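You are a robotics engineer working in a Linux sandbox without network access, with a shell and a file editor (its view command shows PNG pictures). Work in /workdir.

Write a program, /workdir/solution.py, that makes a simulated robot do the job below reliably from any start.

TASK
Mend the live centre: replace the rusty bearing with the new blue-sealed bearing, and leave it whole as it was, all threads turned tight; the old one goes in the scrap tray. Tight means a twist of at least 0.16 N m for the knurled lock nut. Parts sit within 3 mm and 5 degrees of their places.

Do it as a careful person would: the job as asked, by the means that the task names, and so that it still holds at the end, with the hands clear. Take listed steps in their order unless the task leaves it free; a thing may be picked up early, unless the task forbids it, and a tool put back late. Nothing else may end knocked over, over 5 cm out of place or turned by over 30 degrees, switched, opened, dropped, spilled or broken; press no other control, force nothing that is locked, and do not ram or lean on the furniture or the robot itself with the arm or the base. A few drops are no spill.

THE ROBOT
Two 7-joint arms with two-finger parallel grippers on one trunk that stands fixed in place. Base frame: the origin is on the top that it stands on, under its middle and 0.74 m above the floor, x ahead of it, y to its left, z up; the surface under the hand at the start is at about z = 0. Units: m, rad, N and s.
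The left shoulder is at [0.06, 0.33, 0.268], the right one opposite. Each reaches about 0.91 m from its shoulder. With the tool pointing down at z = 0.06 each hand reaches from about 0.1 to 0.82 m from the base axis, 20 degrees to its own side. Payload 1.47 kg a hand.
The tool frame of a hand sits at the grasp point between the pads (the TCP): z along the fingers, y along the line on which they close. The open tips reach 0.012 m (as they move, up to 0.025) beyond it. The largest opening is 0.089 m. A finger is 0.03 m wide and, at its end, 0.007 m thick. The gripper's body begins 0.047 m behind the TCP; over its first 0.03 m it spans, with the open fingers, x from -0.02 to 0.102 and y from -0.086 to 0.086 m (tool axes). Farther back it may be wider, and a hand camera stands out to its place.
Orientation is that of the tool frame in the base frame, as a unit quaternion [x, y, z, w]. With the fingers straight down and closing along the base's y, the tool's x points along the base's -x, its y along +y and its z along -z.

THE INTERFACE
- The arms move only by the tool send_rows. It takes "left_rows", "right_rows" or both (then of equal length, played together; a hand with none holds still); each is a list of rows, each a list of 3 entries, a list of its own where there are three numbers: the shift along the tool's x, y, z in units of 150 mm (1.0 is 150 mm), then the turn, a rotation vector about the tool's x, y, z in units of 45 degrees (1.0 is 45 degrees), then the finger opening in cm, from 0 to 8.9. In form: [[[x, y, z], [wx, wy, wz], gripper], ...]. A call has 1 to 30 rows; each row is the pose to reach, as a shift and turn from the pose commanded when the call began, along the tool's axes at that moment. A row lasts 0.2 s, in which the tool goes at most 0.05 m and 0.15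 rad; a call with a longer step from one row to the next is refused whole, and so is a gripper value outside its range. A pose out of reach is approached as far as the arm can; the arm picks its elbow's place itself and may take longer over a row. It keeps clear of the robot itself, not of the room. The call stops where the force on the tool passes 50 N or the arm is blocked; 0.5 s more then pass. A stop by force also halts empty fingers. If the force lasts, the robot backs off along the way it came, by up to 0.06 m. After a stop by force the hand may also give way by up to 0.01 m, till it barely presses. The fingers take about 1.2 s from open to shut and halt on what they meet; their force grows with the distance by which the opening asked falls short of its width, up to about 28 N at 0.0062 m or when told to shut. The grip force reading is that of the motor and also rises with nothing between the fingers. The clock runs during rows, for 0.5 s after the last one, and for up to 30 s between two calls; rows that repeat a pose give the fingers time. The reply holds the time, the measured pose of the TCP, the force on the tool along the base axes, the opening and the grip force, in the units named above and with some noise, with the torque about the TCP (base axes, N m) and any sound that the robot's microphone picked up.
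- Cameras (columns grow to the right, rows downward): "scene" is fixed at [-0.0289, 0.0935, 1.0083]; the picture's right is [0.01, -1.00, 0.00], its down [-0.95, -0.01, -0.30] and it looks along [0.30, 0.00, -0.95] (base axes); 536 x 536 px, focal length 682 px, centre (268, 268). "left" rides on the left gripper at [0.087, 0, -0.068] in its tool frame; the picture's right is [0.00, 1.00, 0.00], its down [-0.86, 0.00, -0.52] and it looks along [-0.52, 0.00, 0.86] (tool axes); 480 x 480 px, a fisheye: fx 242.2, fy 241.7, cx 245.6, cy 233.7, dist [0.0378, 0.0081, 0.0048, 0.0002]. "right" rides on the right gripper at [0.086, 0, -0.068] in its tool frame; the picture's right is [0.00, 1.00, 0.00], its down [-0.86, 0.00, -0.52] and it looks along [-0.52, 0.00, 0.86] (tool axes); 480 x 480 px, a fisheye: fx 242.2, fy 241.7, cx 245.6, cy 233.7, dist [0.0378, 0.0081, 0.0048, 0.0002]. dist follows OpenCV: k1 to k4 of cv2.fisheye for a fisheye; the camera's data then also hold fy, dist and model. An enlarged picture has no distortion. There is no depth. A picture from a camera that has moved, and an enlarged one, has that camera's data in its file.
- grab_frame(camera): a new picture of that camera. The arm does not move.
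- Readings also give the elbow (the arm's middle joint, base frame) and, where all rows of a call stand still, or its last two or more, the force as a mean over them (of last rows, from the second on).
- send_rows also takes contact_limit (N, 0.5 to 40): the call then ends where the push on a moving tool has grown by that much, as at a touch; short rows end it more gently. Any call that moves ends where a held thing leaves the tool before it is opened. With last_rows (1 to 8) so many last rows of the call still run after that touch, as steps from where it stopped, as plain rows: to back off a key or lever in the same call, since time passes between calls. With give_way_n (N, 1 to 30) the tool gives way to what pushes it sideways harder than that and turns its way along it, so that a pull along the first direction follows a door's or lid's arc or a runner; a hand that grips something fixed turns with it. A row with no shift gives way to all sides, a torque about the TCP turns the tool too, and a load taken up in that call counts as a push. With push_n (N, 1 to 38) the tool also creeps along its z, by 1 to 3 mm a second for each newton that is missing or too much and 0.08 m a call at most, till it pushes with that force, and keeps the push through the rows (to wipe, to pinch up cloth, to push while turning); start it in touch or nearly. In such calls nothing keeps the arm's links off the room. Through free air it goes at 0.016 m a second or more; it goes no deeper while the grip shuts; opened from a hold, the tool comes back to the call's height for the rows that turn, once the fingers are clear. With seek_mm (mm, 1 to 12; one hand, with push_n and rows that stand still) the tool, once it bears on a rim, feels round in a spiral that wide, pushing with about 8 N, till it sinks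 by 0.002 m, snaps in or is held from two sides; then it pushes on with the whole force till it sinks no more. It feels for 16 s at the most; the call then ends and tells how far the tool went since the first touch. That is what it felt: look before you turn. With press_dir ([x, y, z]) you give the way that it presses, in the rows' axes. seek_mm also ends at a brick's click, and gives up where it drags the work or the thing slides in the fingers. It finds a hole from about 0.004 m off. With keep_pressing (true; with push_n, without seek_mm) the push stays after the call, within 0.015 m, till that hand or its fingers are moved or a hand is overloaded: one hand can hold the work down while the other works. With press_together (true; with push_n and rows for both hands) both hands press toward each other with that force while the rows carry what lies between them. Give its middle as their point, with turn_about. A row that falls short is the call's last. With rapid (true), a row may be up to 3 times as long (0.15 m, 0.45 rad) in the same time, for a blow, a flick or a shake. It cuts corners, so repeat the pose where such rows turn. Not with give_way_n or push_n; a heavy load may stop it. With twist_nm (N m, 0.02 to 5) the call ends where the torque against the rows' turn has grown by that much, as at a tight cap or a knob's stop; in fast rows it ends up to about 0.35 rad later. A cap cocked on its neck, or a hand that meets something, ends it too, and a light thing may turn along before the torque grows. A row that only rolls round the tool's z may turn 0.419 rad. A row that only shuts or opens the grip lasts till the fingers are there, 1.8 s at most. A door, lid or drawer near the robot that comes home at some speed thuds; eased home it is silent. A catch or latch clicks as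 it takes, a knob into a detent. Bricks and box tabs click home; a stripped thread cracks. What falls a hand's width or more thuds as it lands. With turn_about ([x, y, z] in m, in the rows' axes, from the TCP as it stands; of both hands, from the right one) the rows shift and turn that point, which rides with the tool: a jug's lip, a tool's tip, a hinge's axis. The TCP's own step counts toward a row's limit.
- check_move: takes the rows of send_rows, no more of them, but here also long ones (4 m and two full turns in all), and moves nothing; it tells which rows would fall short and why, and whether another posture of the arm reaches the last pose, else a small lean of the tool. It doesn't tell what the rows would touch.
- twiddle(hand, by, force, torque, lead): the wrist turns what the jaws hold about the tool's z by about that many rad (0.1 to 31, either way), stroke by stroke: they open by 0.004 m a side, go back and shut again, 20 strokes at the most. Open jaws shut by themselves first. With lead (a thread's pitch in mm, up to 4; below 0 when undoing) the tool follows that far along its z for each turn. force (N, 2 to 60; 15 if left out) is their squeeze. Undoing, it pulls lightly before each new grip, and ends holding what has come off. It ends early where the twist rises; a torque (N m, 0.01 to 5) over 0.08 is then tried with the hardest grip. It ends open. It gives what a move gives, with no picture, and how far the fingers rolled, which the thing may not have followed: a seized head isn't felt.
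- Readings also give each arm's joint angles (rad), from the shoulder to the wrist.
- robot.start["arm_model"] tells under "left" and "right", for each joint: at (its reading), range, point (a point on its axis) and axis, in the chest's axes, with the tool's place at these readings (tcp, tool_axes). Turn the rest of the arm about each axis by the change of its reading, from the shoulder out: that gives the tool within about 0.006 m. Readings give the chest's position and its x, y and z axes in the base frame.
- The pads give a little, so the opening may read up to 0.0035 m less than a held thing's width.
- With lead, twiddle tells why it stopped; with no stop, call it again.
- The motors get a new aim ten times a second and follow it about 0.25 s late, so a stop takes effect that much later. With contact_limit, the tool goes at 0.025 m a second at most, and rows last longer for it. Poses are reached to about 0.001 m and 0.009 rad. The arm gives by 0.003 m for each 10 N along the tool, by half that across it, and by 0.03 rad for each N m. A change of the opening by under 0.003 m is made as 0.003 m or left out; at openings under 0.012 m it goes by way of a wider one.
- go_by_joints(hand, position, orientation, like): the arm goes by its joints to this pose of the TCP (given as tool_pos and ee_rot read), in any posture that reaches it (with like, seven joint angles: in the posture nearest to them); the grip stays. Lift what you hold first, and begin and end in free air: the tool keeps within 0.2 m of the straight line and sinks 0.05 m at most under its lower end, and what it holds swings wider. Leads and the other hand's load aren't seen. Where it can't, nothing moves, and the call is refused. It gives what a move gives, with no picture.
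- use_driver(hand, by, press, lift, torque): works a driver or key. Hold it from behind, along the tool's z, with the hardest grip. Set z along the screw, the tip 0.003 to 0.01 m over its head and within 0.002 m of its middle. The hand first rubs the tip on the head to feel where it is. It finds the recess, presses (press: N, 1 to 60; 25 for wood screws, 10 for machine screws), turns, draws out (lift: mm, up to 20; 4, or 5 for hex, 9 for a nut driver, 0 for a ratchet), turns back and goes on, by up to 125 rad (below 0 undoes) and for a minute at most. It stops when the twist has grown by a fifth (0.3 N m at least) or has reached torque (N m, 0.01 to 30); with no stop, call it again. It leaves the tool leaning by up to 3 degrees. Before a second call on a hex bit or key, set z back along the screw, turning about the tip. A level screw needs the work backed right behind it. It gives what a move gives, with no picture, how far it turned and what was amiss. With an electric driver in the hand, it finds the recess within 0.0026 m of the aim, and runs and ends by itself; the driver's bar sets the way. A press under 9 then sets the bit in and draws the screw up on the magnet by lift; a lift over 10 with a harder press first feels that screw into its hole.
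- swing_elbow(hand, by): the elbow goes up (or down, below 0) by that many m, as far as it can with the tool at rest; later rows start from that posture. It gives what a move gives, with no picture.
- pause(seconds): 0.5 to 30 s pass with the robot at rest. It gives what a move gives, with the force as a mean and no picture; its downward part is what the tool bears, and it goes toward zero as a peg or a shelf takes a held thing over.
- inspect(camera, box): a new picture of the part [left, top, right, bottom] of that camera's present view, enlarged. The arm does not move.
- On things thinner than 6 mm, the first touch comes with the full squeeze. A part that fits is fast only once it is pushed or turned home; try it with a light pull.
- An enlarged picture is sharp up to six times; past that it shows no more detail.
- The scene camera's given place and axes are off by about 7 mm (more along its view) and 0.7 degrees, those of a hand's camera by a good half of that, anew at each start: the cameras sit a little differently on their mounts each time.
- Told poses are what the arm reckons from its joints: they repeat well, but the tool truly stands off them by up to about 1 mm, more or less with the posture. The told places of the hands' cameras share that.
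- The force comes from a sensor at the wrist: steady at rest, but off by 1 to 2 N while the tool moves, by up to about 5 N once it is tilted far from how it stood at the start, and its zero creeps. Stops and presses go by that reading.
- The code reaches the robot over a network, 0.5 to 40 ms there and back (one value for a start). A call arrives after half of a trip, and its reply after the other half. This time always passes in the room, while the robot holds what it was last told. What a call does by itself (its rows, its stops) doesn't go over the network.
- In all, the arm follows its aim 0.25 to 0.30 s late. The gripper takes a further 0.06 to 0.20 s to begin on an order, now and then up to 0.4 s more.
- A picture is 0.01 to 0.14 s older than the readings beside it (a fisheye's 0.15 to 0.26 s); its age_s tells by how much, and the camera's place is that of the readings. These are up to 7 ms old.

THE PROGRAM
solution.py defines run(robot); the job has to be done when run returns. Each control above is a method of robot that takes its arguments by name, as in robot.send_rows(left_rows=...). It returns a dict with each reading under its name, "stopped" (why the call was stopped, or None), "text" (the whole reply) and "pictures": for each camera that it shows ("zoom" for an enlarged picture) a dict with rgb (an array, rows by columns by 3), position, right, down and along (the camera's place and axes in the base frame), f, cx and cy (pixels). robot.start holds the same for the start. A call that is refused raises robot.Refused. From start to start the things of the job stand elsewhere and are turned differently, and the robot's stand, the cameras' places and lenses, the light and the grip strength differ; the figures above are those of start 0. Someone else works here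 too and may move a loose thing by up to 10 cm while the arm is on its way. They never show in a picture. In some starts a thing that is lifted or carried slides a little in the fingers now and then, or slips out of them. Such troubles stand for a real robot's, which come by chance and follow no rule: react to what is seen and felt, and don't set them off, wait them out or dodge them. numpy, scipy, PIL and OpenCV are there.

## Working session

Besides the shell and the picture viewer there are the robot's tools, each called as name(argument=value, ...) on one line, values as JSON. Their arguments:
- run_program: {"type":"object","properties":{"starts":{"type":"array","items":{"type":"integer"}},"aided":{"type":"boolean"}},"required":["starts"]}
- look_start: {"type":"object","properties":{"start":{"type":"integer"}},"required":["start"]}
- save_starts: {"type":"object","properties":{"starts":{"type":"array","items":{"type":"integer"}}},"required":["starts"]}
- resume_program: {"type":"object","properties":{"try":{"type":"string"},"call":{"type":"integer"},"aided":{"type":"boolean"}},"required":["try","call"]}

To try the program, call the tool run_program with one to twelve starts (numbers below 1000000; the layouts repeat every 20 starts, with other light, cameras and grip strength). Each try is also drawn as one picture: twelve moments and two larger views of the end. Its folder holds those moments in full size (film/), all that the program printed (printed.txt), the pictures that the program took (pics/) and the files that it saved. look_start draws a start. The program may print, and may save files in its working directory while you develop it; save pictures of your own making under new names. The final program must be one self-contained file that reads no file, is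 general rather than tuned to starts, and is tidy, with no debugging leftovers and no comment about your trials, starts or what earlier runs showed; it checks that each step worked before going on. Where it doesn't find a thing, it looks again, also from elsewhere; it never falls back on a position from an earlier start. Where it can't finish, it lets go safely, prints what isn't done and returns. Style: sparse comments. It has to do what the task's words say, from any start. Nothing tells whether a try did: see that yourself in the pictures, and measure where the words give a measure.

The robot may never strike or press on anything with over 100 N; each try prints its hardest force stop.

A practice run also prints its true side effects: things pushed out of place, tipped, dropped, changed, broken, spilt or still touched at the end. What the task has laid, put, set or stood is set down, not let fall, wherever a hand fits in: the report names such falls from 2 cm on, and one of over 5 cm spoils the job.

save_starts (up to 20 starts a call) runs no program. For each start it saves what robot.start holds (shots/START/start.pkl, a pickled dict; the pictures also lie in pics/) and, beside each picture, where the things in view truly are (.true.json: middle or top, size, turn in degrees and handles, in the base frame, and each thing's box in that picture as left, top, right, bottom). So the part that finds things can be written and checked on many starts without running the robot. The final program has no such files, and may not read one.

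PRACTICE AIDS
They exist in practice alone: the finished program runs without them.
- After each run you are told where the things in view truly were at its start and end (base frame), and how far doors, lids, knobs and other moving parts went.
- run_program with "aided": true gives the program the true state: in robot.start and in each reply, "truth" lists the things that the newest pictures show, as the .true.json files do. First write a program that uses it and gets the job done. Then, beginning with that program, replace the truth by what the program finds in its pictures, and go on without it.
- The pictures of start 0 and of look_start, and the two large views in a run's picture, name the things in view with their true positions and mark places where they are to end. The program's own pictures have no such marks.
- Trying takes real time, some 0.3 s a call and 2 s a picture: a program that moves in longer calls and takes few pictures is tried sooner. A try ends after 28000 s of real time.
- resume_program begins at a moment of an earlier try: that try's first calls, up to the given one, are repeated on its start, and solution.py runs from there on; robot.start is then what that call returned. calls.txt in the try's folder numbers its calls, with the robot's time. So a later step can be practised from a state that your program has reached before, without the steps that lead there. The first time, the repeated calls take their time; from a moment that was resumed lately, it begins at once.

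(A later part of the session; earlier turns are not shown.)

run_program(starts=[5,1,4,18,14,0], aided=true)

```text
start 5: the program ran to its end; ended at 607 s after 361 calls; force stops 0; side effects: none; picture: runs/015_start5/film.png
truly, at the start (base frame, m): blue-sealed bearing middle [0.102, 0.205, 0.006], turned 125.0 degrees; cone head middle [0.21, 0.01, 0.076], turned -90.0 degrees; centre scrap top [0.21, -0.29, 0.004], turned -90.0 degrees; leaflet middle [0.508, 0.06, 0.133], turned -85.0 degrees; scrap tray middle [0.21, -0.29, 0.014], turned -90.0 degrees
truly, at the end (base frame, m): blue-sealed bearing middle [0.21, 0.01, 0.042], turned 79.0 degrees; cone head middle [0.21, 0.01, 0.076], turned -135.0 degrees; rusty bearing middle [0.21, -0.29, 0.01], turned -89.0 degrees; centre scrap top [0.21, -0.29, 0.004], turned -90.0 degrees; leaflet middle [0.508, 0.06, 0.133], turned -85.0 degrees; scrap tray middle [0.21, -0.29, 0.014], turned -90.0 degrees
ilt=0.1 F=[0.5, 0.0, 0.5] Tz=0.000 w=0.0760  
      #339 567.8 send1 p=[0.2354, 0.1991, 0.1512] yaw=67 tilt=0.1 F=[0.4, 0.0, 0.8] Tz=0.000 w=0.0760  
      #340 574.4 send30 p=[0.2358, 0.1989, 0.0617] yaw=67 tilt=0.1 F=[0.4, -0.1, 0.4] Tz=0.010 w=0.0760 {'contact_limit': 5} 
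      #341 575.8 send4 p=[0.2359, 0.1991, 0.0502] yaw=67 tilt=0.1 F=[0.5, 0.1, 0.6] Tz=0.000 w=0.0760 {'contact_limit': 5} 
      #342 577.9 send2 p=[0.2359, 0.1992, 0.0502] yaw=67 tilt=0.2 F=[0.3, -0.1, 1.1] Tz=0.030 w=0.0520  
>> centre cone head t=578 #342
      #343 580.0 send5 p=[0.2356, 0.1994, 0.0503] yaw=157 tilt=0.2 F=[0.2, -0.4, 0.5] Tz=0.000 w=0.0635  
      #344 582.0 send2 p=[0.2356, 0.1993, 0.0503] yaw=157 tilt=0.2 F=[-0.4, -2.6, 2.0] Tz=-0.010 w=0.0520  
      #345 584.2 send8 p=[0.2351, 0.1989, 0.1622] yaw=157 tilt=0.3 F=[0.2, -0.2, -5.3] Tz=-0.010 w=0.0520  
>> fit_on cone head t=584 #345
      #346 585.8 go_b p=[0.2094, 0.0095, 0.1614] yaw=112 tilt=0.1 F=[-0.1, -0.2, -5.4] Tz=-0.010 w=0.0520  
   hover right [0.2101 0.0102 0.162 ] strain 0.00 q [ 1.119 -0.243  0.037  2.498  0.009  0.887 -0.813]
   PEEK  cone head true-expected (tool axes, mm) [-0.4  0.4 -0.1] tilt 0 z [0.112, 0.201] @586
      #349 592.7 send30 p=[0.2098, 0.01, 0.1023] yaw=112 tilt=0.0 F=[0.3, -0.2, -5.4] Tz=0.000 w=0.0520 {'contact_limit': 8} 
      #350 596.1 send12 p=[0.2098, 0.0098, 0.0822] yaw=112 tilt=0.1 F=[0.6, -0.2, -4.5] Tz=0.000 w=0.0520 {'contact_limit': 8} stopped in row 12 (right hand): the force on the tool change
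      #351 597.5 send2 p=[0.2099, 0.01, 0.0821] yaw=112 tilt=0.1 F=[0.6, 0.1, 0.5] Tz=-0.010 w=0.0655  
      #352 599.3 send6 p=[0.2101, 0.0103, 0.1619] yaw=112 tilt=0.0 F=[0.5, 0.0, 0.4] Tz=-0.010 w=0.0655  
      #353 600.7 send1 p=[0.2101, 0.0104, 0.1622] yaw=112 tilt=0.0 F=[0.5, 0.0, 0.4] Tz=-0.010 w=0.0225  
      #354 601.5 send1 p=[0.2098, 0.0102, 0.1663] yaw=112 tilt=0.0 F=[0.6, -0.1, 0.4] Tz=-0.010 w=0.0225  
   hover right [0.2102 0.0099 0.1665] strain 0.00 q [ 1.096 -0.248  0.058  2.487  0.017  0.902 -0.82 ]
      #356 604.9 send13 p=[0.2103, 0.0104, 0.1343] yaw=112 tilt=0.1 F=[0.1, 0.2, 0.8] Tz=0.000 w=0.0232 {'contact_limit': 5} stopped in row 13 (right hand): the force on the tool change
      #357 606.1 send3 p=[0.2103, 0.0101, 0.1671] yaw=112 tilt=0.0 F=[0.5, -0.3, 0.3] Tz=-0.010 w=0.0225  
   felt cone head -0.2 mm over its seat
The live centre is mended.
      #358 607.5 send4 p=[0.21, 0.0096, 0.2205] yaw=112 tilt=0.0 F=[0.4, -0.4, 0.4] Tz=-0.010 w=0.0225

start 1: the program ran to its end; ended at 67 s after 50 calls; force stops 0; side effects: none; picture: runs/015_start1/film.png
truly, at the start (base frame, m): blue-sealed bearing middle [0.122, 0.196, 0.006], turned -32.0 degrees; cone head middle [0.26, 0.16, 0.076], turned -90.0 degrees; centre scrap top [0.26, -0.14, 0.004], turned -90.0 degrees; leaflet middle [0.501, 0.111, 0.133], turned -85.0 degrees; scrap tray middle [0.26, -0.14, 0.014], turned -90.0 degrees
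truly, at the end (base frame, m): blue-sealed bearing middle [0.122, 0.196, 0.006], turned -32.0 degrees; cone head middle [0.26, 0.16, 0.076], turned -90.0 degrees; centre scrap top [0.26, -0.14, 0.004], turned -90.0 degrees; leaflet middle [0.501, 0.111, 0.133], turned -85.0 degrees; scrap tray middle [0.26, -0.14, 0.014], turned -90.0 degrees
0761  
      #33 49.7 send2 p=[0.26, 0.1601, 0.1623] yaw=-135 tilt=0.3 F=[0.1, 0.0, 0.0] Tz=0.000 w=0.0761  
>> pick_up cone head t=50 #33
      #34 50.5 send1 p=[0.2599, 0.1601, 0.162] yaw=-135 tilt=0.1 F=[0.0, 0.1, -0.1] Tz=0.000 w=0.0761  
      #35 52.9 go_b p=[0.2966, 0.0716, 0.1272] yaw=112 tilt=48.6 F=[0.6, 0.4, -0.5] Tz=0.070 w=0.0761  
   hover right [0.2964 0.072  0.1267] strain 0.00 q [ 0.744  0.07   0.038  2.438  1.34   0.789 -2.262]
   spot cone head True est [0.12   0.2723 0.    ] true [0.26, 0.16, 0.076] tilt 0 z [0.032, 0.121] @53 err [-140.   112.3  -31.5]
   pinpoint cone head 0.1156236071919286 est [0.12   0.2723 0.    ] true [0.26, 0.16, 0.076] tilt 0 z [0.032, 0.121] @53 err [-140.   112.3  -31.5]
      #39 55.6 go_b p=[0.2099, 0.0733, 0.3206] yaw=-120 tilt=0.2 F=[0.0, 0.2, 0.1] Tz=0.000 w=0.0761  
   spot cone head True est [0.0796 0.2673 0.    ] true [0.26, 0.16, 0.076] tilt 0 z [0.032, 0.121] @56 err [-180.4  107.3  -31.5]
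   pinpoint cone head 0.09424439290674722 est [0.0796 0.2673 0.    ] true [0.26, 0.16, 0.076] tilt 0 z [0.032, 0.121] @56 err [-180.4  107.3  -31.5]
      #42 60.5 go_b p=[0.3102, 0.2461, 0.32] yaw=60 tilt=0.1 F=[0.2, 0.3, 0.0] Tz=0.000 w=0.0761  
   spot cone head True est [0.1205 0.3318 0.    ] true [0.26, 0.16, 0.076] tilt 0 z [0.032, 0.121] @60 err [-139.5  171.8  -31.5]
   pinpoint cone head 0.1131415250824719 est [0.1205 0.3318 0.    ] true [0.26, 0.16, 0.076] tilt 0 z [0.032, 0.121] @60 err [-139.5  171.8  -31.5]
      #45 63.0 go_b p=[0.3602, 0.1593, 0.3198] yaw=0 tilt=0.0 F=[0.2, 0.5, -0.1] Tz=0.000 w=0.0761  
   spot cone head True est [ 0.1192 -0.2596  0.    ] true [0.26, 0.16, 0.076] tilt 0 z [0.032, 0.121] @63 err [-140.8 -419.6  -31.5]
   pinpoint cone head 0.10033962164032326 est [ 0.1192 -0.2596  0.    ] true [0.26, 0.16, 0.076] tilt 0 z [0.032, 0.121] @63 err [-140.8 -419.6  -31.5]
      #48 65.6 go_b p=[0.3101, 0.0731, 0.3196] yaw=-60 tilt=0.2 F=[0.2, 0.3, -0.2] Tz=0.000 w=0.0761  
   spot cone head False est [ 0.1192 -0.2596  0.    ] true [0.26, 0.16, 0.076] tilt 0 z [0.032, 0.121] @66 err [-140.8 -419.6  -31.5]
Giving up: the cone head is not to be found. Not done: take off the cone head; take off the lock nut; take off the red bearing; take off the spacer; put the rusty bearing in the scrap tray; fit the blue bearing; fit the spacer; fit the red bearing; fit the lock nut; fit the cone head.
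      #50 66.9 send1 p=[0.3102, 0.0734, 0.3197] yaw=-60 tilt=0.2 F=[0.3, 0.4, -0.1] Tz=0.000 w=0.0761

start 4: the program ran to its end; ended at 584 s after 353 calls; force stops 0; side effects: none; picture: runs/015_start4/film.png
truly, at the start (base frame, m): blue-sealed bearing middle [0.187, 0.207, 0.006], turned 82.0 degrees; cone head middle [0.26, 0.16, 0.076], turned -90.0 degrees; centre scrap top [0.26, -0.14, 0.004], turned -90.0 degrees; leaflet middle [0.547, 0.143, 0.133], turned -83.0 degrees; scrap tray middle [0.26, -0.14, 0.014], turned -90.0 degrees
truly, at the end (base frame, m): blue-sealed bearing middle [0.26, 0.16, 0.042], turned 14.0 degrees; cone head middle [0.26, 0.16, 0.076], turned -135.0 degrees; rusty bearing middle [0.26, -0.14, 0.01], turned -113.0 degrees; centre scrap top [0.26, -0.14, 0.004], turned -90.0 degrees; leaflet middle [0.547, 0.143, 0.133], turned -83.0 degrees; scrap tray middle [0.26, -0.14, 0.014], turned -90.0 degrees
0.1, 0.0, 0.5] Tz=-0.010 w=0.0764  
      #332 548.0 send30 p=[0.1119, 0.0991, 0.0618] yaw=45 tilt=0.1 F=[0.2, -0.4, 0.2] Tz=-0.020 w=0.0764 {'contact_limit': 5} 
      #333 549.4 send4 p=[0.1124, 0.0986, 0.0501] yaw=45 tilt=0.0 F=[0.4, -0.2, 0.5] Tz=-0.010 w=0.0764 {'contact_limit': 5} 
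      #334 551.0 send2 p=[0.1124, 0.0986, 0.0501] yaw=45 tilt=0.0 F=[1.1, 0.2, 0.5] Tz=-0.050 w=0.0521  
>> centre cone head t=551 #334
      #335 553.0 send5 p=[0.1124, 0.0986, 0.0502] yaw=135 tilt=0.1 F=[0.1, 0.0, 0.1] Tz=-0.020 w=0.0637  
      #336 555.1 send2 p=[0.1125, 0.0987, 0.0502] yaw=135 tilt=0.1 F=[0.0, -1.9, 2.8] Tz=0.000 w=0.0521  
      #337 557.3 send8 p=[0.1124, 0.0984, 0.1618] yaw=135 tilt=0.1 F=[0.0, 0.3, -6.0] Tz=-0.020 w=0.0521  
>> fit_on cone head t=557 #337
      #338 558.5 go_b p=[0.1127, 0.0992, 0.1999] yaw=135 tilt=0.1 F=[0.2, -0.2, -5.7] Tz=-0.020 w=0.0521  
      REFUSED go_by_joints it found no way there; nothing moved
      #339 560.7 go_b p=[0.2602, 0.1598, 0.1622] yaw=112 tilt=0.2 F=[0.0, 0.2, -6.2] Tz=-0.020 w=0.0521  
   hover right [0.2602 0.1598 0.162 ] strain 0.00 q [ 1.145  0.264  0.042  1.902 -0.012  0.981 -0.77 ]
   PEEK  cone head true-expected (tool axes, mm) [ 0.3 -0.1  0.7] tilt 0 z [0.112, 0.201] @561
      #342 567.6 send30 p=[0.2596, 0.1593, 0.1026] yaw=112 tilt=0.2 F=[0.5, 0.3, -5.9] Tz=-0.010 w=0.0521 {'contact_limit': 8} 
      #343 570.6 send12 p=[0.26, 0.1601, 0.0823] yaw=112 tilt=0.2 F=[0.2, -0.4, 0.2] Tz=-0.030 w=0.0521 {'contact_limit': 8} 
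      #344 573.6 send2 p=[0.2607, 0.1595, 0.0821] yaw=112 tilt=0.2 F=[-0.2, 0.1, 0.1] Tz=-0.020 w=0.0656  
      #345 575.4 send6 p=[0.2602, 0.1594, 0.1619] yaw=112 tilt=0.0 F=[0.0, -0.2, 0.0] Tz=-0.020 w=0.0656  
      #346 577.0 send1 p=[0.2603, 0.1595, 0.1619] yaw=112 tilt=0.0 F=[-0.2, -0.2, 0.3] Tz=-0.020 w=0.0227  
      #347 577.7 send1 p=[0.26, 0.1599, 0.1669] yaw=112 tilt=0.0 F=[-0.1, 0.0, 0.1] Tz=-0.020 w=0.0227  
   hover right [0.2602 0.1598 0.1665] strain 0.00 q [ 1.117  0.257  0.073  1.901 -0.021  0.986 -0.764]
      #349 581.1 send13 p=[0.2596, 0.1602, 0.1348] yaw=112 tilt=0.2 F=[-0.6, -0.6, 0.1] Tz=-0.010 w=0.0227 {'contact_limit': 5} stopped in row 13 (right hand): the force on the tool change
      #350 582.2 send3 p=[0.2598, 0.16, 0.1671] yaw=112 tilt=0.1 F=[0.0, -0.3, -0.2] Tz=-0.020 w=0.0227  
   felt cone head 0.3 mm over its seat
The live centre is mended.
      #351 583.6 send4 p=[0.2603, 0.16, 0.2214] yaw=112 tilt=0.1 F=[-0.4, 0.2, 0.0] Tz=-0.020 w=0.0227

start 18: the program ran to its end; ended at 624 s after 394 calls; force stops 0; side effects: none; picture: runs/015_start18/film.png
truly, at the start (base frame, m): blue-sealed bearing middle [0.23, 0.402, 0.006], turned 118.0 degrees; cone head middle [0.26, 0.16, 0.076], turned -90.0 degrees; centre scrap top [0.26, -0.14, 0.004], turned -90.0 degrees; leaflet middle [0.516, 0.045, 0.133], turned -89.0 degrees; scrap tray middle [0.26, -0.14, 0.014], turned -90.0 degrees
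truly, at the end (base frame, m): blue-sealed bearing middle [0.26, 0.16, 0.042], turned 143.0 degrees; brass spacer middle [0.26, 0.16, 0.057], turned -113.0 degrees; red-sealed bearing middle [0.26, 0.16, 0.072], turned -90.0 degrees; cone head middle [0.261, 0.16, 0.076], turned -46.0 degrees; knurled lock nut middle [0.26, 0.16, 0.084], turned 13.0 degrees; rusty bearing middle [0.261, -0.141, 0.01], turned 179.0 degrees; centre scrap top [0.26, -0.14, 0.004], turned -90.0 degrees; leaflet middle [0.516, 0.045, 0.133], turned -89.0 degrees; scrap tray middle [0.26, -0.14, 0.014], turned -90.0 degrees; leaflet middle [0.539, -0.53, 0.133], turned -90.0 degrees
 -0.3, -0.2] Tz=0.000 w=0.0760 {'contact_limit': 5} 
      #375 591.0 send4 p=[0.3585, 0.3909, 0.0504] yaw=68 tilt=0.0 F=[-0.4, -0.3, -0.1] Tz=0.000 w=0.0760 {'contact_limit': 5} 
      #376 593.1 send2 p=[0.358, 0.391, 0.0504] yaw=68 tilt=0.0 F=[-1.4, -0.3, 0.9] Tz=0.030 w=0.0520  
>> centre cone head t=593 #376
      #377 595.2 send5 p=[0.3581, 0.3911, 0.0502] yaw=158 tilt=0.1 F=[-0.4, 0.0, -0.3] Tz=0.010 w=0.0636  
      #378 596.8 send2 p=[0.3582, 0.3909, 0.0502] yaw=158 tilt=0.2 F=[-0.2, 0.1, 0.0] Tz=-0.010 w=0.0520  
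      #379 599.0 send8 p=[0.3585, 0.3901, 0.1618] yaw=158 tilt=0.1 F=[-0.2, -0.2, -6.4] Tz=0.000 w=0.0520  
>> fit_on cone head t=599 #379
      #380 600.0 go_b p=[0.3585, 0.3909, 0.2497] yaw=157 tilt=0.0 F=[-0.4, -0.2, -6.3] Tz=0.000 w=0.0520  
      #381 601.8 go_b p=[0.2607, 0.1599, 0.2501] yaw=112 tilt=0.2 F=[-0.2, -0.3, -6.2] Tz=0.000 w=0.0520  
      #382 602.8 go_b p=[0.2609, 0.1604, 0.1618] yaw=112 tilt=0.2 F=[-0.2, -0.2, -6.3] Tz=0.010 w=0.0520  
   hover left [0.261  0.1598 0.162 ] strain 0.00 q [ 0.656 -0.677  0.044  2.82   0.033  0.998  2.635]
   PEEK  cone head true-expected (tool axes, mm) [-0.6 -0.  -0.7] tilt 0 z [0.112, 0.201] @603
      #385 609.7 send30 p=[0.2606, 0.1604, 0.1029] yaw=112 tilt=0.0 F=[-0.3, 0.0, -6.5] Tz=0.010 w=0.0520 {'contact_limit': 8} 
      #386 612.7 send12 p=[0.2603, 0.1602, 0.0821] yaw=112 tilt=0.0 F=[-0.4, -0.3, -6.4] Tz=0.010 w=0.0520 {'contact_limit': 8} stopped in row 12 (left hand): the force on the tool changed
      #387 614.1 send2 p=[0.2615, 0.1601, 0.0818] yaw=112 tilt=0.0 F=[-0.5, -0.1, -0.3] Tz=0.020 w=0.0656  
      #388 615.8 send6 p=[0.2613, 0.1599, 0.1621] yaw=112 tilt=0.1 F=[-0.2, 0.0, -0.2] Tz=0.000 w=0.0656  
      #389 617.2 send1 p=[0.2614, 0.16, 0.1619] yaw=112 tilt=0.0 F=[-0.3, 0.0, -0.3] Tz=0.000 w=0.0228  
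      #390 618.0 send1 p=[0.2609, 0.1604, 0.1661] yaw=112 tilt=0.0 F=[-0.1, 0.0, -0.3] Tz=0.010 w=0.0228  
   hover left [0.2609 0.16   0.1665] strain 0.00 q [ 0.621 -0.688  0.079  2.813  0.058  1.016  2.615]
      #392 621.2 send13 p=[0.2607, 0.1598, 0.1347] yaw=112 tilt=0.0 F=[-0.6, -0.2, -0.1] Tz=0.000 w=0.0228 {'contact_limit': 5} stopped in row 13 (left hand): the force on the tool changed
      #393 622.3 send3 p=[0.2609, 0.1605, 0.1671] yaw=112 tilt=0.1 F=[-0.4, 0.0, -0.3] Tz=0.010 w=0.0228  
   felt cone head 0.2 mm over its seat
The live centre is mended.
      #394 623.7 send4 p=[0.261, 0.1598, 0.2211] yaw=112 tilt=0.1 F=[-0.3, -0.4, 0.1] Tz=0.020 w=0.0228

start 14: the program ran to its end; ended at 227 s after 135 calls; force stops 0; side effects: none; picture: runs/015_start14/film.png
truly, at the start (base frame, m): blue-sealed bearing middle [0.044, 0.141, 0.006], turned 24.0 degrees; cone head middle [0.141, -0.057, 0.076], turned -45.0 degrees; centre scrap top [0.354, -0.269, 0.004], turned -45.0 degrees; leaflet middle [0.355, 0.022, 0.133], turned -35.0 degrees; blue valve middle [0.481, -0.382, 0.038], turned -45.0 degrees; scrap tray middle [0.354, -0.269, 0.014], turned -45.0 degrees; red valve middle [0.523, -0.424, 0.038], turned -45.0 degrees; valve block middle [0.523, -0.424, 0.008], turned -45.0 degrees; yellow valve middle [0.566, -0.466, 0.038], turned -45.0 degrees
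truly, at the end (base frame, m): blue-sealed bearing middle [0.044, 0.141, 0.006], turned 24.0 degrees; brass spacer middle [0.141, -0.057, 0.057], turned -45.0 degrees; red-sealed bearing middle [0.141, -0.057, 0.072], turned -45.0 degrees; cone head middle [0.268, -0.154, 0.044], turned -90.0 degrees; knurled lock nut middle [0.05, -0.095, 0.007], turned -148.0 degrees; rusty bearing middle [0.141, -0.057, 0.042], turned -45.0 degrees; centre scrap top [0.354, -0.269, 0.004], turned -45.0 degrees; leaflet middle [0.355, 0.022, 0.133], turned -35.0 degrees; scrap tray middle [0.354, -0.269, 0.014], turned -45.0 degrees
] Tz=-0.020 w=0.0585  
      #117 209.1 go_b p=[0.199, -0.1124, 0.1698] yaw=135 tilt=40.1 F=[-0.1, -0.3, -0.4] Tz=-0.040 w=0.0585  
      #118 210.1 go_b p=[0.1988, -0.1123, 0.1174] yaw=135 tilt=40.2 F=[0.5, 0.2, -0.2] Tz=0.040 w=0.0585  
   hover right [ 0.1991 -0.1123  0.1169] strain 0.25 q [ 0.471 -0.401  0.017  2.859  0.778  1.086 -2.389]
   spot red bearing False est [ 0.1423 -0.0555  0.    ] true [0.141, -0.057, 0.072] tilt 0 z [0.066, 0.077] @210 err [  1.3   1.5 -66.5]
      #121 212.2 go_b p=[0.0927, -0.1423, 0.3201] yaw=-120 tilt=0.2 F=[0.2, 0.0, -0.2] Tz=0.000 w=0.0585  
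   spot red bearing False est [ 0.1423 -0.0555  0.    ] true [0.141, -0.057, 0.072] tilt 0 z [0.066, 0.077] @212 err [  1.3   1.5 -66.5]
      #123 214.8 go_b p=[0.0424, -0.0553, 0.3201] yaw=180 tilt=0.3 F=[0.4, -0.1, -0.4] Tz=0.000 w=0.0585  
   spot red bearing False est [ 0.1423 -0.0555  0.    ] true [0.141, -0.057, 0.072] tilt 0 z [0.066, 0.077] @215 err [  1.3   1.5 -66.5]
      #125 216.4 go_b p=[0.0425, -0.0556, 0.4201] yaw=180 tilt=0.1 F=[-0.2, -0.3, 0.0] Tz=0.000 w=0.0585  
      #126 218.2 go_b p=[0.0929, 0.0312, 0.4197] yaw=120 tilt=0.3 F=[0.0, 0.0, 0.0] Tz=-0.010 w=0.0585  
      #127 219.3 go_b p=[0.0918, 0.0316, 0.32] yaw=120 tilt=0.0 F=[0.0, -0.5, 0.0] Tz=0.000 w=0.0585  
   spot red bearing False est [ 0.1423 -0.0555  0.    ] true [0.141, -0.057, 0.072] tilt 0 z [0.066, 0.077] @219 err [  1.3   1.5 -66.5]
      #129 221.4 go_b p=[0.1925, 0.0313, 0.3203] yaw=60 tilt=0.2 F=[0.0, 0.0, -0.1] Tz=0.000 w=0.0585  
   spot red bearing False est [ 0.1423 -0.0555  0.    ] true [0.141, -0.057, 0.072] tilt 0 z [0.066, 0.077] @221 err [  1.3   1.5 -66.5]
      #131 223.6 go_b p=[0.2429, -0.0557, 0.3196] yaw=0 tilt=0.1 F=[-0.1, -0.1, -0.2] Tz=0.000 w=0.0585  
   spot red bearing False est [ 0.1423 -0.0555  0.    ] true [0.141, -0.057, 0.072] tilt 0 z [0.066, 0.077] @224 err [  1.3   1.5 -66.5]
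      #133 225.9 go_b p=[0.1922, -0.1422, 0.3198] yaw=-60 tilt=0.2 F=[0.3, -0.1, -0.1] Tz=-0.010 w=0.0585  
   spot red bearing False est [ 0.1423 -0.0555  0.    ] true [0.141, -0.057, 0.072] tilt 0 z [0.066, 0.077] @226 err [  1.3   1.5 -66.5]
Giving up: the red bearing is not to be found. Not done: take off the red bearing; take off the spacer; put the rusty bearing in the scrap tray; fit the blue bearing; fit the spacer; fit the red bearing; fit the lock nut; fit the cone head.
      #135 227.1 send1 p=[0.1923, -0.1418, 0.3199] yaw=-60 tilt=0.2 F=[0.2, -0.1, 0.0] Tz=-0.010 w=0.0585

start 0: the program ran to its end; ended at 566 s after 349 calls; force stops 0; side effects: none; picture: runs/015_start0/film.png
truly, at the start (base frame, m): blue-sealed bearing middle [0.338, 0.219, 0.006], turned 20.0 degrees; cone head middle [0.26, 0.16, 0.076], turned -90.0 degrees; centre scrap top [0.26, -0.14, 0.004], turned -90.0 degrees; leaflet middle [0.524, 0.221, 0.133], turned -93.0 degrees; scrap tray middle [0.26, -0.14, 0.014], turned -90.0 degrees
truly, at the end (base frame, m): blue-sealed bearing middle [0.26, 0.16, 0.042], turned 9.0 degrees; brass spacer middle [0.26, 0.16, 0.057], turned -58.0 degrees; red-sealed bearing middle [0.26, 0.16, 0.072], turned -58.0 degrees; cone head middle [0.26, 0.159, 0.076], turned -67.0 degrees; knurled lock nut middle [0.26, 0.16, 0.084], turned 40.0 degrees; rusty bearing middle [0.26, -0.139, 0.01], turned -180.0 degrees; centre scrap top [0.26, -0.14, 0.004], turned -90.0 degrees; leaflet middle [0.524, 0.221, 0.133], turned -93.0 degrees; scrap tray middle [0.26, -0.14, 0.014], turned -90.0 degrees; leaflet middle [0.539, -0.53, 0.133], turned -90.0 degrees
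ilt=0.1 F=[0.2, -0.1, -0.5] Tz=-0.020 w=0.0756 {'contact_limit': 5} 
      #330 532.9 send4 p=[0.1443, 0.0101, 0.0502] yaw=-45 tilt=0.1 F=[0.3, -0.4, -0.6] Tz=-0.020 w=0.0756 {'contact_limit': 5} 
      #331 534.6 send2 p=[0.1443, 0.0099, 0.0503] yaw=-45 tilt=0.1 F=[0.5, -1.0, -0.7] Tz=-0.030 w=0.0520  
>> centre cone head t=535 #331
      #332 536.6 send5 p=[0.1443, 0.01, 0.05] yaw=45 tilt=0.0 F=[0.4, -0.6, -0.8] Tz=-0.020 w=0.0636  
      #333 538.2 send2 p=[0.1442, 0.0098, 0.0501] yaw=45 tilt=0.0 F=[0.6, -1.1, -0.7] Tz=0.000 w=0.0520  
      #334 540.3 send8 p=[0.1439, 0.0104, 0.1622] yaw=45 tilt=0.0 F=[0.2, -0.2, -6.7] Tz=-0.020 w=0.0520  
>> fit_on cone head t=540 #334
      #335 541.4 go_b p=[0.144, 0.0104, 0.2496] yaw=45 tilt=0.0 F=[0.2, -0.2, -6.8] Tz=-0.020 w=0.0520  
      #336 543.8 go_b p=[0.2601, 0.1593, 0.2501] yaw=68 tilt=0.2 F=[0.2, -0.3, -6.7] Tz=-0.020 w=0.0520  
      #337 544.9 go_b p=[0.2597, 0.1595, 0.1619] yaw=68 tilt=0.2 F=[0.4, -0.5, -6.6] Tz=-0.010 w=0.0520  
   hover left [0.26   0.1598 0.162 ] strain 0.00 q [ 0.668 -0.684  0.038  2.826  0.028  0.997  1.862]
   PEEK  cone head true-expected (tool axes, mm) [0.4 0.1 0.4] tilt 0 z [0.112, 0.201] @545
      #340 551.7 send30 p=[0.26, 0.1594, 0.103] yaw=68 tilt=0.2 F=[0.1, -0.2, -7.0] Tz=-0.010 w=0.0520 {'contact_limit': 8} 
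      #341 555.0 send12 p=[0.2598, 0.1594, 0.082] yaw=68 tilt=0.0 F=[-0.2, -0.2, -5.9] Tz=-0.010 w=0.0520 {'contact_limit': 8} stopped in row 12 (left hand): the force on the tool changed
      #342 556.4 send2 p=[0.26, 0.1592, 0.0819] yaw=68 tilt=0.0 F=[0.2, -0.3, -0.6] Tz=-0.010 w=0.0656  
      #343 558.2 send6 p=[0.2596, 0.1592, 0.1622] yaw=68 tilt=0.1 F=[0.1, -0.5, -0.6] Tz=-0.010 w=0.0656  
      #344 559.7 send1 p=[0.2596, 0.1592, 0.162] yaw=68 tilt=0.1 F=[0.3, -0.3, -0.6] Tz=-0.010 w=0.0228  
      #345 560.5 send1 p=[0.26, 0.1591, 0.1667] yaw=68 tilt=0.1 F=[0.3, -0.4, -0.6] Tz=-0.010 w=0.0228  
   hover left [0.26   0.1599 0.1665] strain 0.00 q [ 0.642 -0.689  0.065  2.812  0.049  1.016  1.845]
      #347 563.9 send13 p=[0.2601, 0.1591, 0.1343] yaw=68 tilt=0.0 F=[0.0, -0.3, 0.2] Tz=-0.010 w=0.0236 {'contact_limit': 5} stopped in row 13 (left hand): the force on the tool changed
      #348 565.0 send3 p=[0.2597, 0.1598, 0.1661] yaw=68 tilt=0.1 F=[0.2, -0.2, -0.9] Tz=-0.010 w=0.0228  
   felt cone head -0.2 mm over its seat
The live centre is mended.
      #349 566.4 send4 p=[0.2598, 0.1593, 0.2202] yaw=68 tilt=0.1 F=[0.1, -0.3, -0.8] Tz=-0.010 w=0.0228
```

```bash
cd /workdir; for s in 1 14; do echo == $s; grep -n -B8 -A4 "Trying again" runs/015_start$s/printed.txt | cut -c1-220; done; for s in 5 4 18 0; do echo == $s; grep -n "Trying again\|PEEK\|felt\|taken\|SOUND" runs/015_start$s/printed.txt | cut -c1-200; done
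```

```text
== 1
20-   calibrated right 0.7744483169244261 [-0.0046  0.0022  0.0057 -0.0056 -0.007   0.0059] est [0.26  0.16  0.032] true [0.26, 0.16, 0.076] tilt 0 z [0.032, 0.121] @32 err [ 0.  -0.   0.5] walls [(array([0.0006, 1.    ,
21->> pull_off cone head t=32 #25
22-      #26 35.2 send1 p=[0.2648, 0.1612, 0.1702] yaw=-144 tilt=0.1 F=[0.2, 0.3, 0.0] Tz=0.000 w=0.0679  
23-      #27 36.2 go_b p=[0.26, 0.1599, 0.1616] yaw=-135 tilt=0.2 F=[0.1, 0.1, 0.0] Tz=0.000 w=0.0679  
24-   hover right [0.26  0.16  0.162] strain 0.00 q [ 1.136  0.264  0.051  1.904 -0.014  0.976 -2.731]
25-      #29 42.3 send27 p=[0.2603, 0.16, 0.0818] yaw=-135 tilt=0.3 F=[0.1, 0.3, 0.0] Tz=0.000 w=0.0679 {'contact_limit': 5} 
26-      #30 44.4 send2 p=[0.2605, 0.1601, 0.0821] yaw=-135 tilt=0.1 F=[0.3, 0.1, 0.3] Tz=0.000 w=0.0521  
27-      #31 47.1 send17 p=[0.26, 0.1598, 0.1329] yaw=-135 tilt=0.3 F=[0.1, -1.3, 2.0] Tz=-0.010 w=0.0247  stopped in row 11 (right hand): the held thing left the tool
28:Trying again: the cone head has slipped out.
29->> recover cone head t=47 #31
30-      #32 48.7 send1 p=[0.2599, 0.1596, 0.1331] yaw=-135 tilt=0.1 F=[0.0, 0.2, 0.0] Tz=0.000 w=0.0761  
31-      #33 49.7 send2 p=[0.26, 0.1601, 0.1623] yaw=-135 tilt=0.3 F=[0.1, 0.0, 0.0] Tz=0.000 w=0.0761  
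32->> pick_up cone head t=50 #33
== 14
106->> pull_off red bearing t=194 #105
107-      #106 195.1 send1 p=[0.0495, -0.0946, 0.1398] yaw=-127 tilt=0.1 F=[-0.2, -0.1, 0.0] Tz=-0.010 w=0.0508  
108-      #107 196.4 go_b p=[0.1422, -0.0559, 0.1397] yaw=-158 tilt=0.1 F=[0.3, 0.1, -0.3] Tz=0.000 w=0.0508  
109-   hover right [ 0.1422 -0.0559  0.1395] strain 0.00 q [ 1.281 -0.525 -0.003  2.796  0.     0.873 -2.255]
110-      #109 197.2 send1 p=[0.1418, -0.0563, 0.1171] yaw=-158 tilt=0.2 F=[-0.2, -0.2, -0.2] Tz=0.000 w=0.0508  
111-      #110 199.4 send8 p=[0.142, -0.0556, 0.0937] yaw=-158 tilt=0.0 F=[0.0, -0.2, 0.1] Tz=0.000 w=0.0508 {'contact_limit': 5} 
112-      #111 200.8 send2 p=[0.142, -0.0556, 0.0938] yaw=-158 tilt=0.1 F=[0.0, -0.1, 0.8] Tz=0.000 w=0.0348  
113-      #112 203.4 send10 p=[0.1423, -0.0555, 0.1398] yaw=-158 tilt=0.0 F=[0.3, 0.1, -0.1] Tz=-0.010 w=0.0024  stopped in row 10 (right hand): the held thing left the tool
114:Trying again: the red bearing has slipped out.
115->> recover red bearing t=203 #112
116-      #113 204.9 send1 p=[0.1423, -0.0555, 0.1398] yaw=-158 tilt=0.0 F=[0.3, 0.0, -0.1] Tz=-0.010 w=0.0585  
117-      #114 205.7 send1 p=[0.1423, -0.0555, 0.1398] yaw=-158 tilt=0.0 F=[0.1, -0.1, 0.1] Tz=-0.010 w=0.0585  
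118->> pick_up red bearing t=206 #114
== 5
33:   PEEK  cone head true-expected (tool axes, mm) [-0.2  0.2 -0. ] tilt 0 z [0.112, 0.201] @54
97:   PEEK  lock nut true-expected (tool axes, mm) [ 0.3  0.  -0.2] tilt 0 z [0.111, 0.125] @189
115:   PEEK  red bearing true-expected (tool axes, mm) [ 1.2 -0.2  0.6] tilt 0 z [0.112, 0.123] @210
131:   PEEK  spacer true-expected (tool axes, mm) [0.3 0.6 1.1] tilt 0 z [0.111, 0.13] @234
149:   PEEK  rusty bearing true-expected (tool axes, mm) [0.6 0.4 0.1] tilt 17 z [0.11, 0.137] @260
175:   PEEK  blue bearing true-expected (tool axes, mm) [-124.9 -318.4  130.1] tilt 0 z [0.007, 0.068] @284
196:   PEEK  blue bearing true-expected (tool axes, mm) [ 0.6 -0.7  0.6] tilt 0 z [0.112, 0.124] @311
206:   felt blue bearing 0.3 mm over its seat
230:   PEEK  spacer true-expected (tool axes, mm) [ 1.  -0.5 -0. ] tilt 0 z [0.112, 0.13] @362
240:   felt spacer 0.3 mm over its seat
258:   PEEK  red bearing true-expected (tool axes, mm) [ 0.4 -0.1  0.3] tilt 0 z [0.112, 0.123] @399
267:   felt red bearing -0.0 mm over its seat
286:   PEEK  lock nut true-expected (tool axes, mm) [-0.  -0.1  0. ] tilt 0 z [0.111, 0.124] @436
349:The lock nut has taken 0.35 N m.
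357:   felt lock nut 0.5 mm over its seat
376:   PEEK  cone head true-expected (tool axes, mm) [-0.4  0.4 -0.1] tilt 0 z [0.112, 0.201] @586
386:   felt cone head -0.2 mm over its seat
== 4
35:   PEEK  cone head true-expected (tool axes, mm) [0.2 0.4 0.1] tilt 0 z [0.112, 0.2] @56
101:   PEEK  lock nut true-expected (tool axes, mm) [-0.2  0.  -0.5] tilt 0 z [0.113, 0.126] @186
119:   PEEK  red bearing true-expected (tool axes, mm) [-0.4  0.1  0.7] tilt 0 z [0.111, 0.122] @209
135:   PEEK  spacer true-expected (tool axes, mm) [-0.5  1.  -0.5] tilt 0 z [0.112, 0.13] @230
151:   PEEK  rusty bearing true-expected (tool axes, mm) [ 1.2  0.2 -0.4] tilt 0 z [0.116, 0.128] @251
177:   PEEK  blue bearing true-expected (tool axes, mm) [-0.4 -1.  -0.2] tilt 0 z [0.11, 0.122] @278
198:   PEEK  blue bearing true-expected (tool axes, mm) [ 0.7 -0.2 -0.2] tilt 0 z [0.112, 0.124] @302
208:   felt blue bearing 0.2 mm over its seat
226:   PEEK  spacer true-expected (tool axes, mm) [-0.2 -0.3  0.3] tilt 0 z [0.111, 0.129] @343
236:   felt spacer -0.1 mm over its seat
254:   PEEK  red bearing true-expected (tool axes, mm) [-0.3  0.1  0.2] tilt 0 z [0.111, 0.122] @380
263:   felt red bearing 0.2 mm over its seat
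282:   PEEK  lock nut true-expected (tool axes, mm) [-0.4 -0.2  0.1] tilt 0 z [0.111, 0.125] @417
341:The lock nut has taken 0.36 N m.
349:   felt lock nut 0.4 mm over its seat
370:   PEEK  cone head true-expected (tool axes, mm) [ 0.3 -0.1  0.7] tilt 0 z [0.112, 0.201] @561
380:   felt cone head 0.3 mm over its seat
== 18
33:   PEEK  cone head true-expected (tool axes, mm) [-0.3  0.1  0.6] tilt 0 z [0.112, 0.201] @49
99:   PEEK  lock nut true-expected (tool axes, mm) [-1.1  0.3 -0.1] tilt 0 z [0.111, 0.125] @177
117:   PEEK  red bearing true-expected (tool axes, mm) [ 0.5  0.3 -1.3] tilt 0 z [0.112, 0.123] @198
133:   PEEK  spacer true-expected (tool axes, mm) [-0.6  0.7 -0.8] tilt 0 z [0.112, 0.13] @218
149:   PEEK  rusty bearing true-expected (tool axes, mm) [ 0.3 -0.  -0.7] tilt 0 z [0.117, 0.129] @239
179:   PEEK  blue bearing true-expected (tool axes, mm) [ 31.6 218.   64.4] tilt 0 z [0.007, 0.068] @270
200:   PEEK  blue bearing true-expected (tool axes, mm) [-0.5  0.2 -0.1] tilt 0 z [0.112, 0.124] @294
210:   felt blue bearing 0.1 mm over its seat
230:   PEEK  spacer true-expected (tool axes, mm) [ 0.4 -0.8 -0.2] tilt 0 z [0.112, 0.13] @340
240:   felt spacer 0.2 mm over its seat
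258:   PEEK  red bearing true-expected (tool axes, mm) [0.1 0.4 0.2] tilt 0 z [0.112, 0.123] @376
262:Trying again: the red bearing does not go down to its seat.
271:   PEEK  red bearing true-expected (tool axes, mm) [-0.5  0.3  0.2] tilt 2 z [0.111, 0.123] @389
292:   PEEK  red bearing true-expected (tool axes, mm) [-0.6 -0.5  0.1] tilt 0 z [0.112, 0.123] @412
303:   felt red bearing 0.1 mm over its seat
324:   PEEK  lock nut true-expected (tool axes, mm) [-0.5  0.4 -0.9] tilt 0 z [0.112, 0.125] @451
386:The lock nut has taken 0.38 N m.
394:   felt lock nut 0.5 mm over its seat
415:   PEEK  cone head true-expected (tool axes, mm) [-0.6 -0.  -0.7] tilt 0 z [0.112, 0.201] @603
425:   felt cone head 0.2 mm over its seat
== 0
33:   PEEK  cone head true-expected (tool axes, mm) [-0.3  0.   0.8] tilt 0 z [0.112, 0.201] @49
97:   PEEK  lock nut true-expected (tool axes, mm) [-0.1 -0.5 -0.2] tilt 0 z [0.112, 0.125] @174
113:   PEEK  red bearing true-expected (tool axes, mm) [0.8 0.3 0.4] tilt 0 z [0.111, 0.123] @194
129:   PEEK  spacer true-expected (tool axes, mm) [0.  0.1 0.8] tilt 0 z [0.111, 0.129] @215
145:   PEEK  rusty bearing true-expected (tool axes, mm) [ 0.5 -0.4  0.1] tilt 0 z [0.116, 0.128] @237
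172:Trying again: the blue bearing has slipped out.
197:   PEEK  blue bearing true-expected (tool axes, mm) [-0.3 -0.2  2.3] tilt 0 z [0.11, 0.122] @290
207:   felt blue bearing 0.2 mm over its seat
225:   PEEK  spacer true-expected (tool axes, mm) [ 1.1 -0.3 -0.1] tilt 0 z [0.112, 0.13] @330
235:   felt spacer 0.2 mm over its seat
255:   PEEK  red bearing true-expected (tool axes, mm) [-0.1  0.5  0.7] tilt 0 z [0.111, 0.123] @369
264:   felt red bearing 0.2 mm over its seat
283:   PEEK  lock nut true-expected (tool axes, mm) [-0.8 -0.  -0.3] tilt 0 z [0.112, 0.125] @404
337:The lock nut has taken 0.34 N m.
345:   felt lock nut 0.6 mm over its seat
366:   PEEK  cone head true-expected (tool axes, mm) [0.4 0.1 0.4] tilt 0 z [0.112, 0.201] @545
376:   felt cone head -0.2 mm over its seat
```

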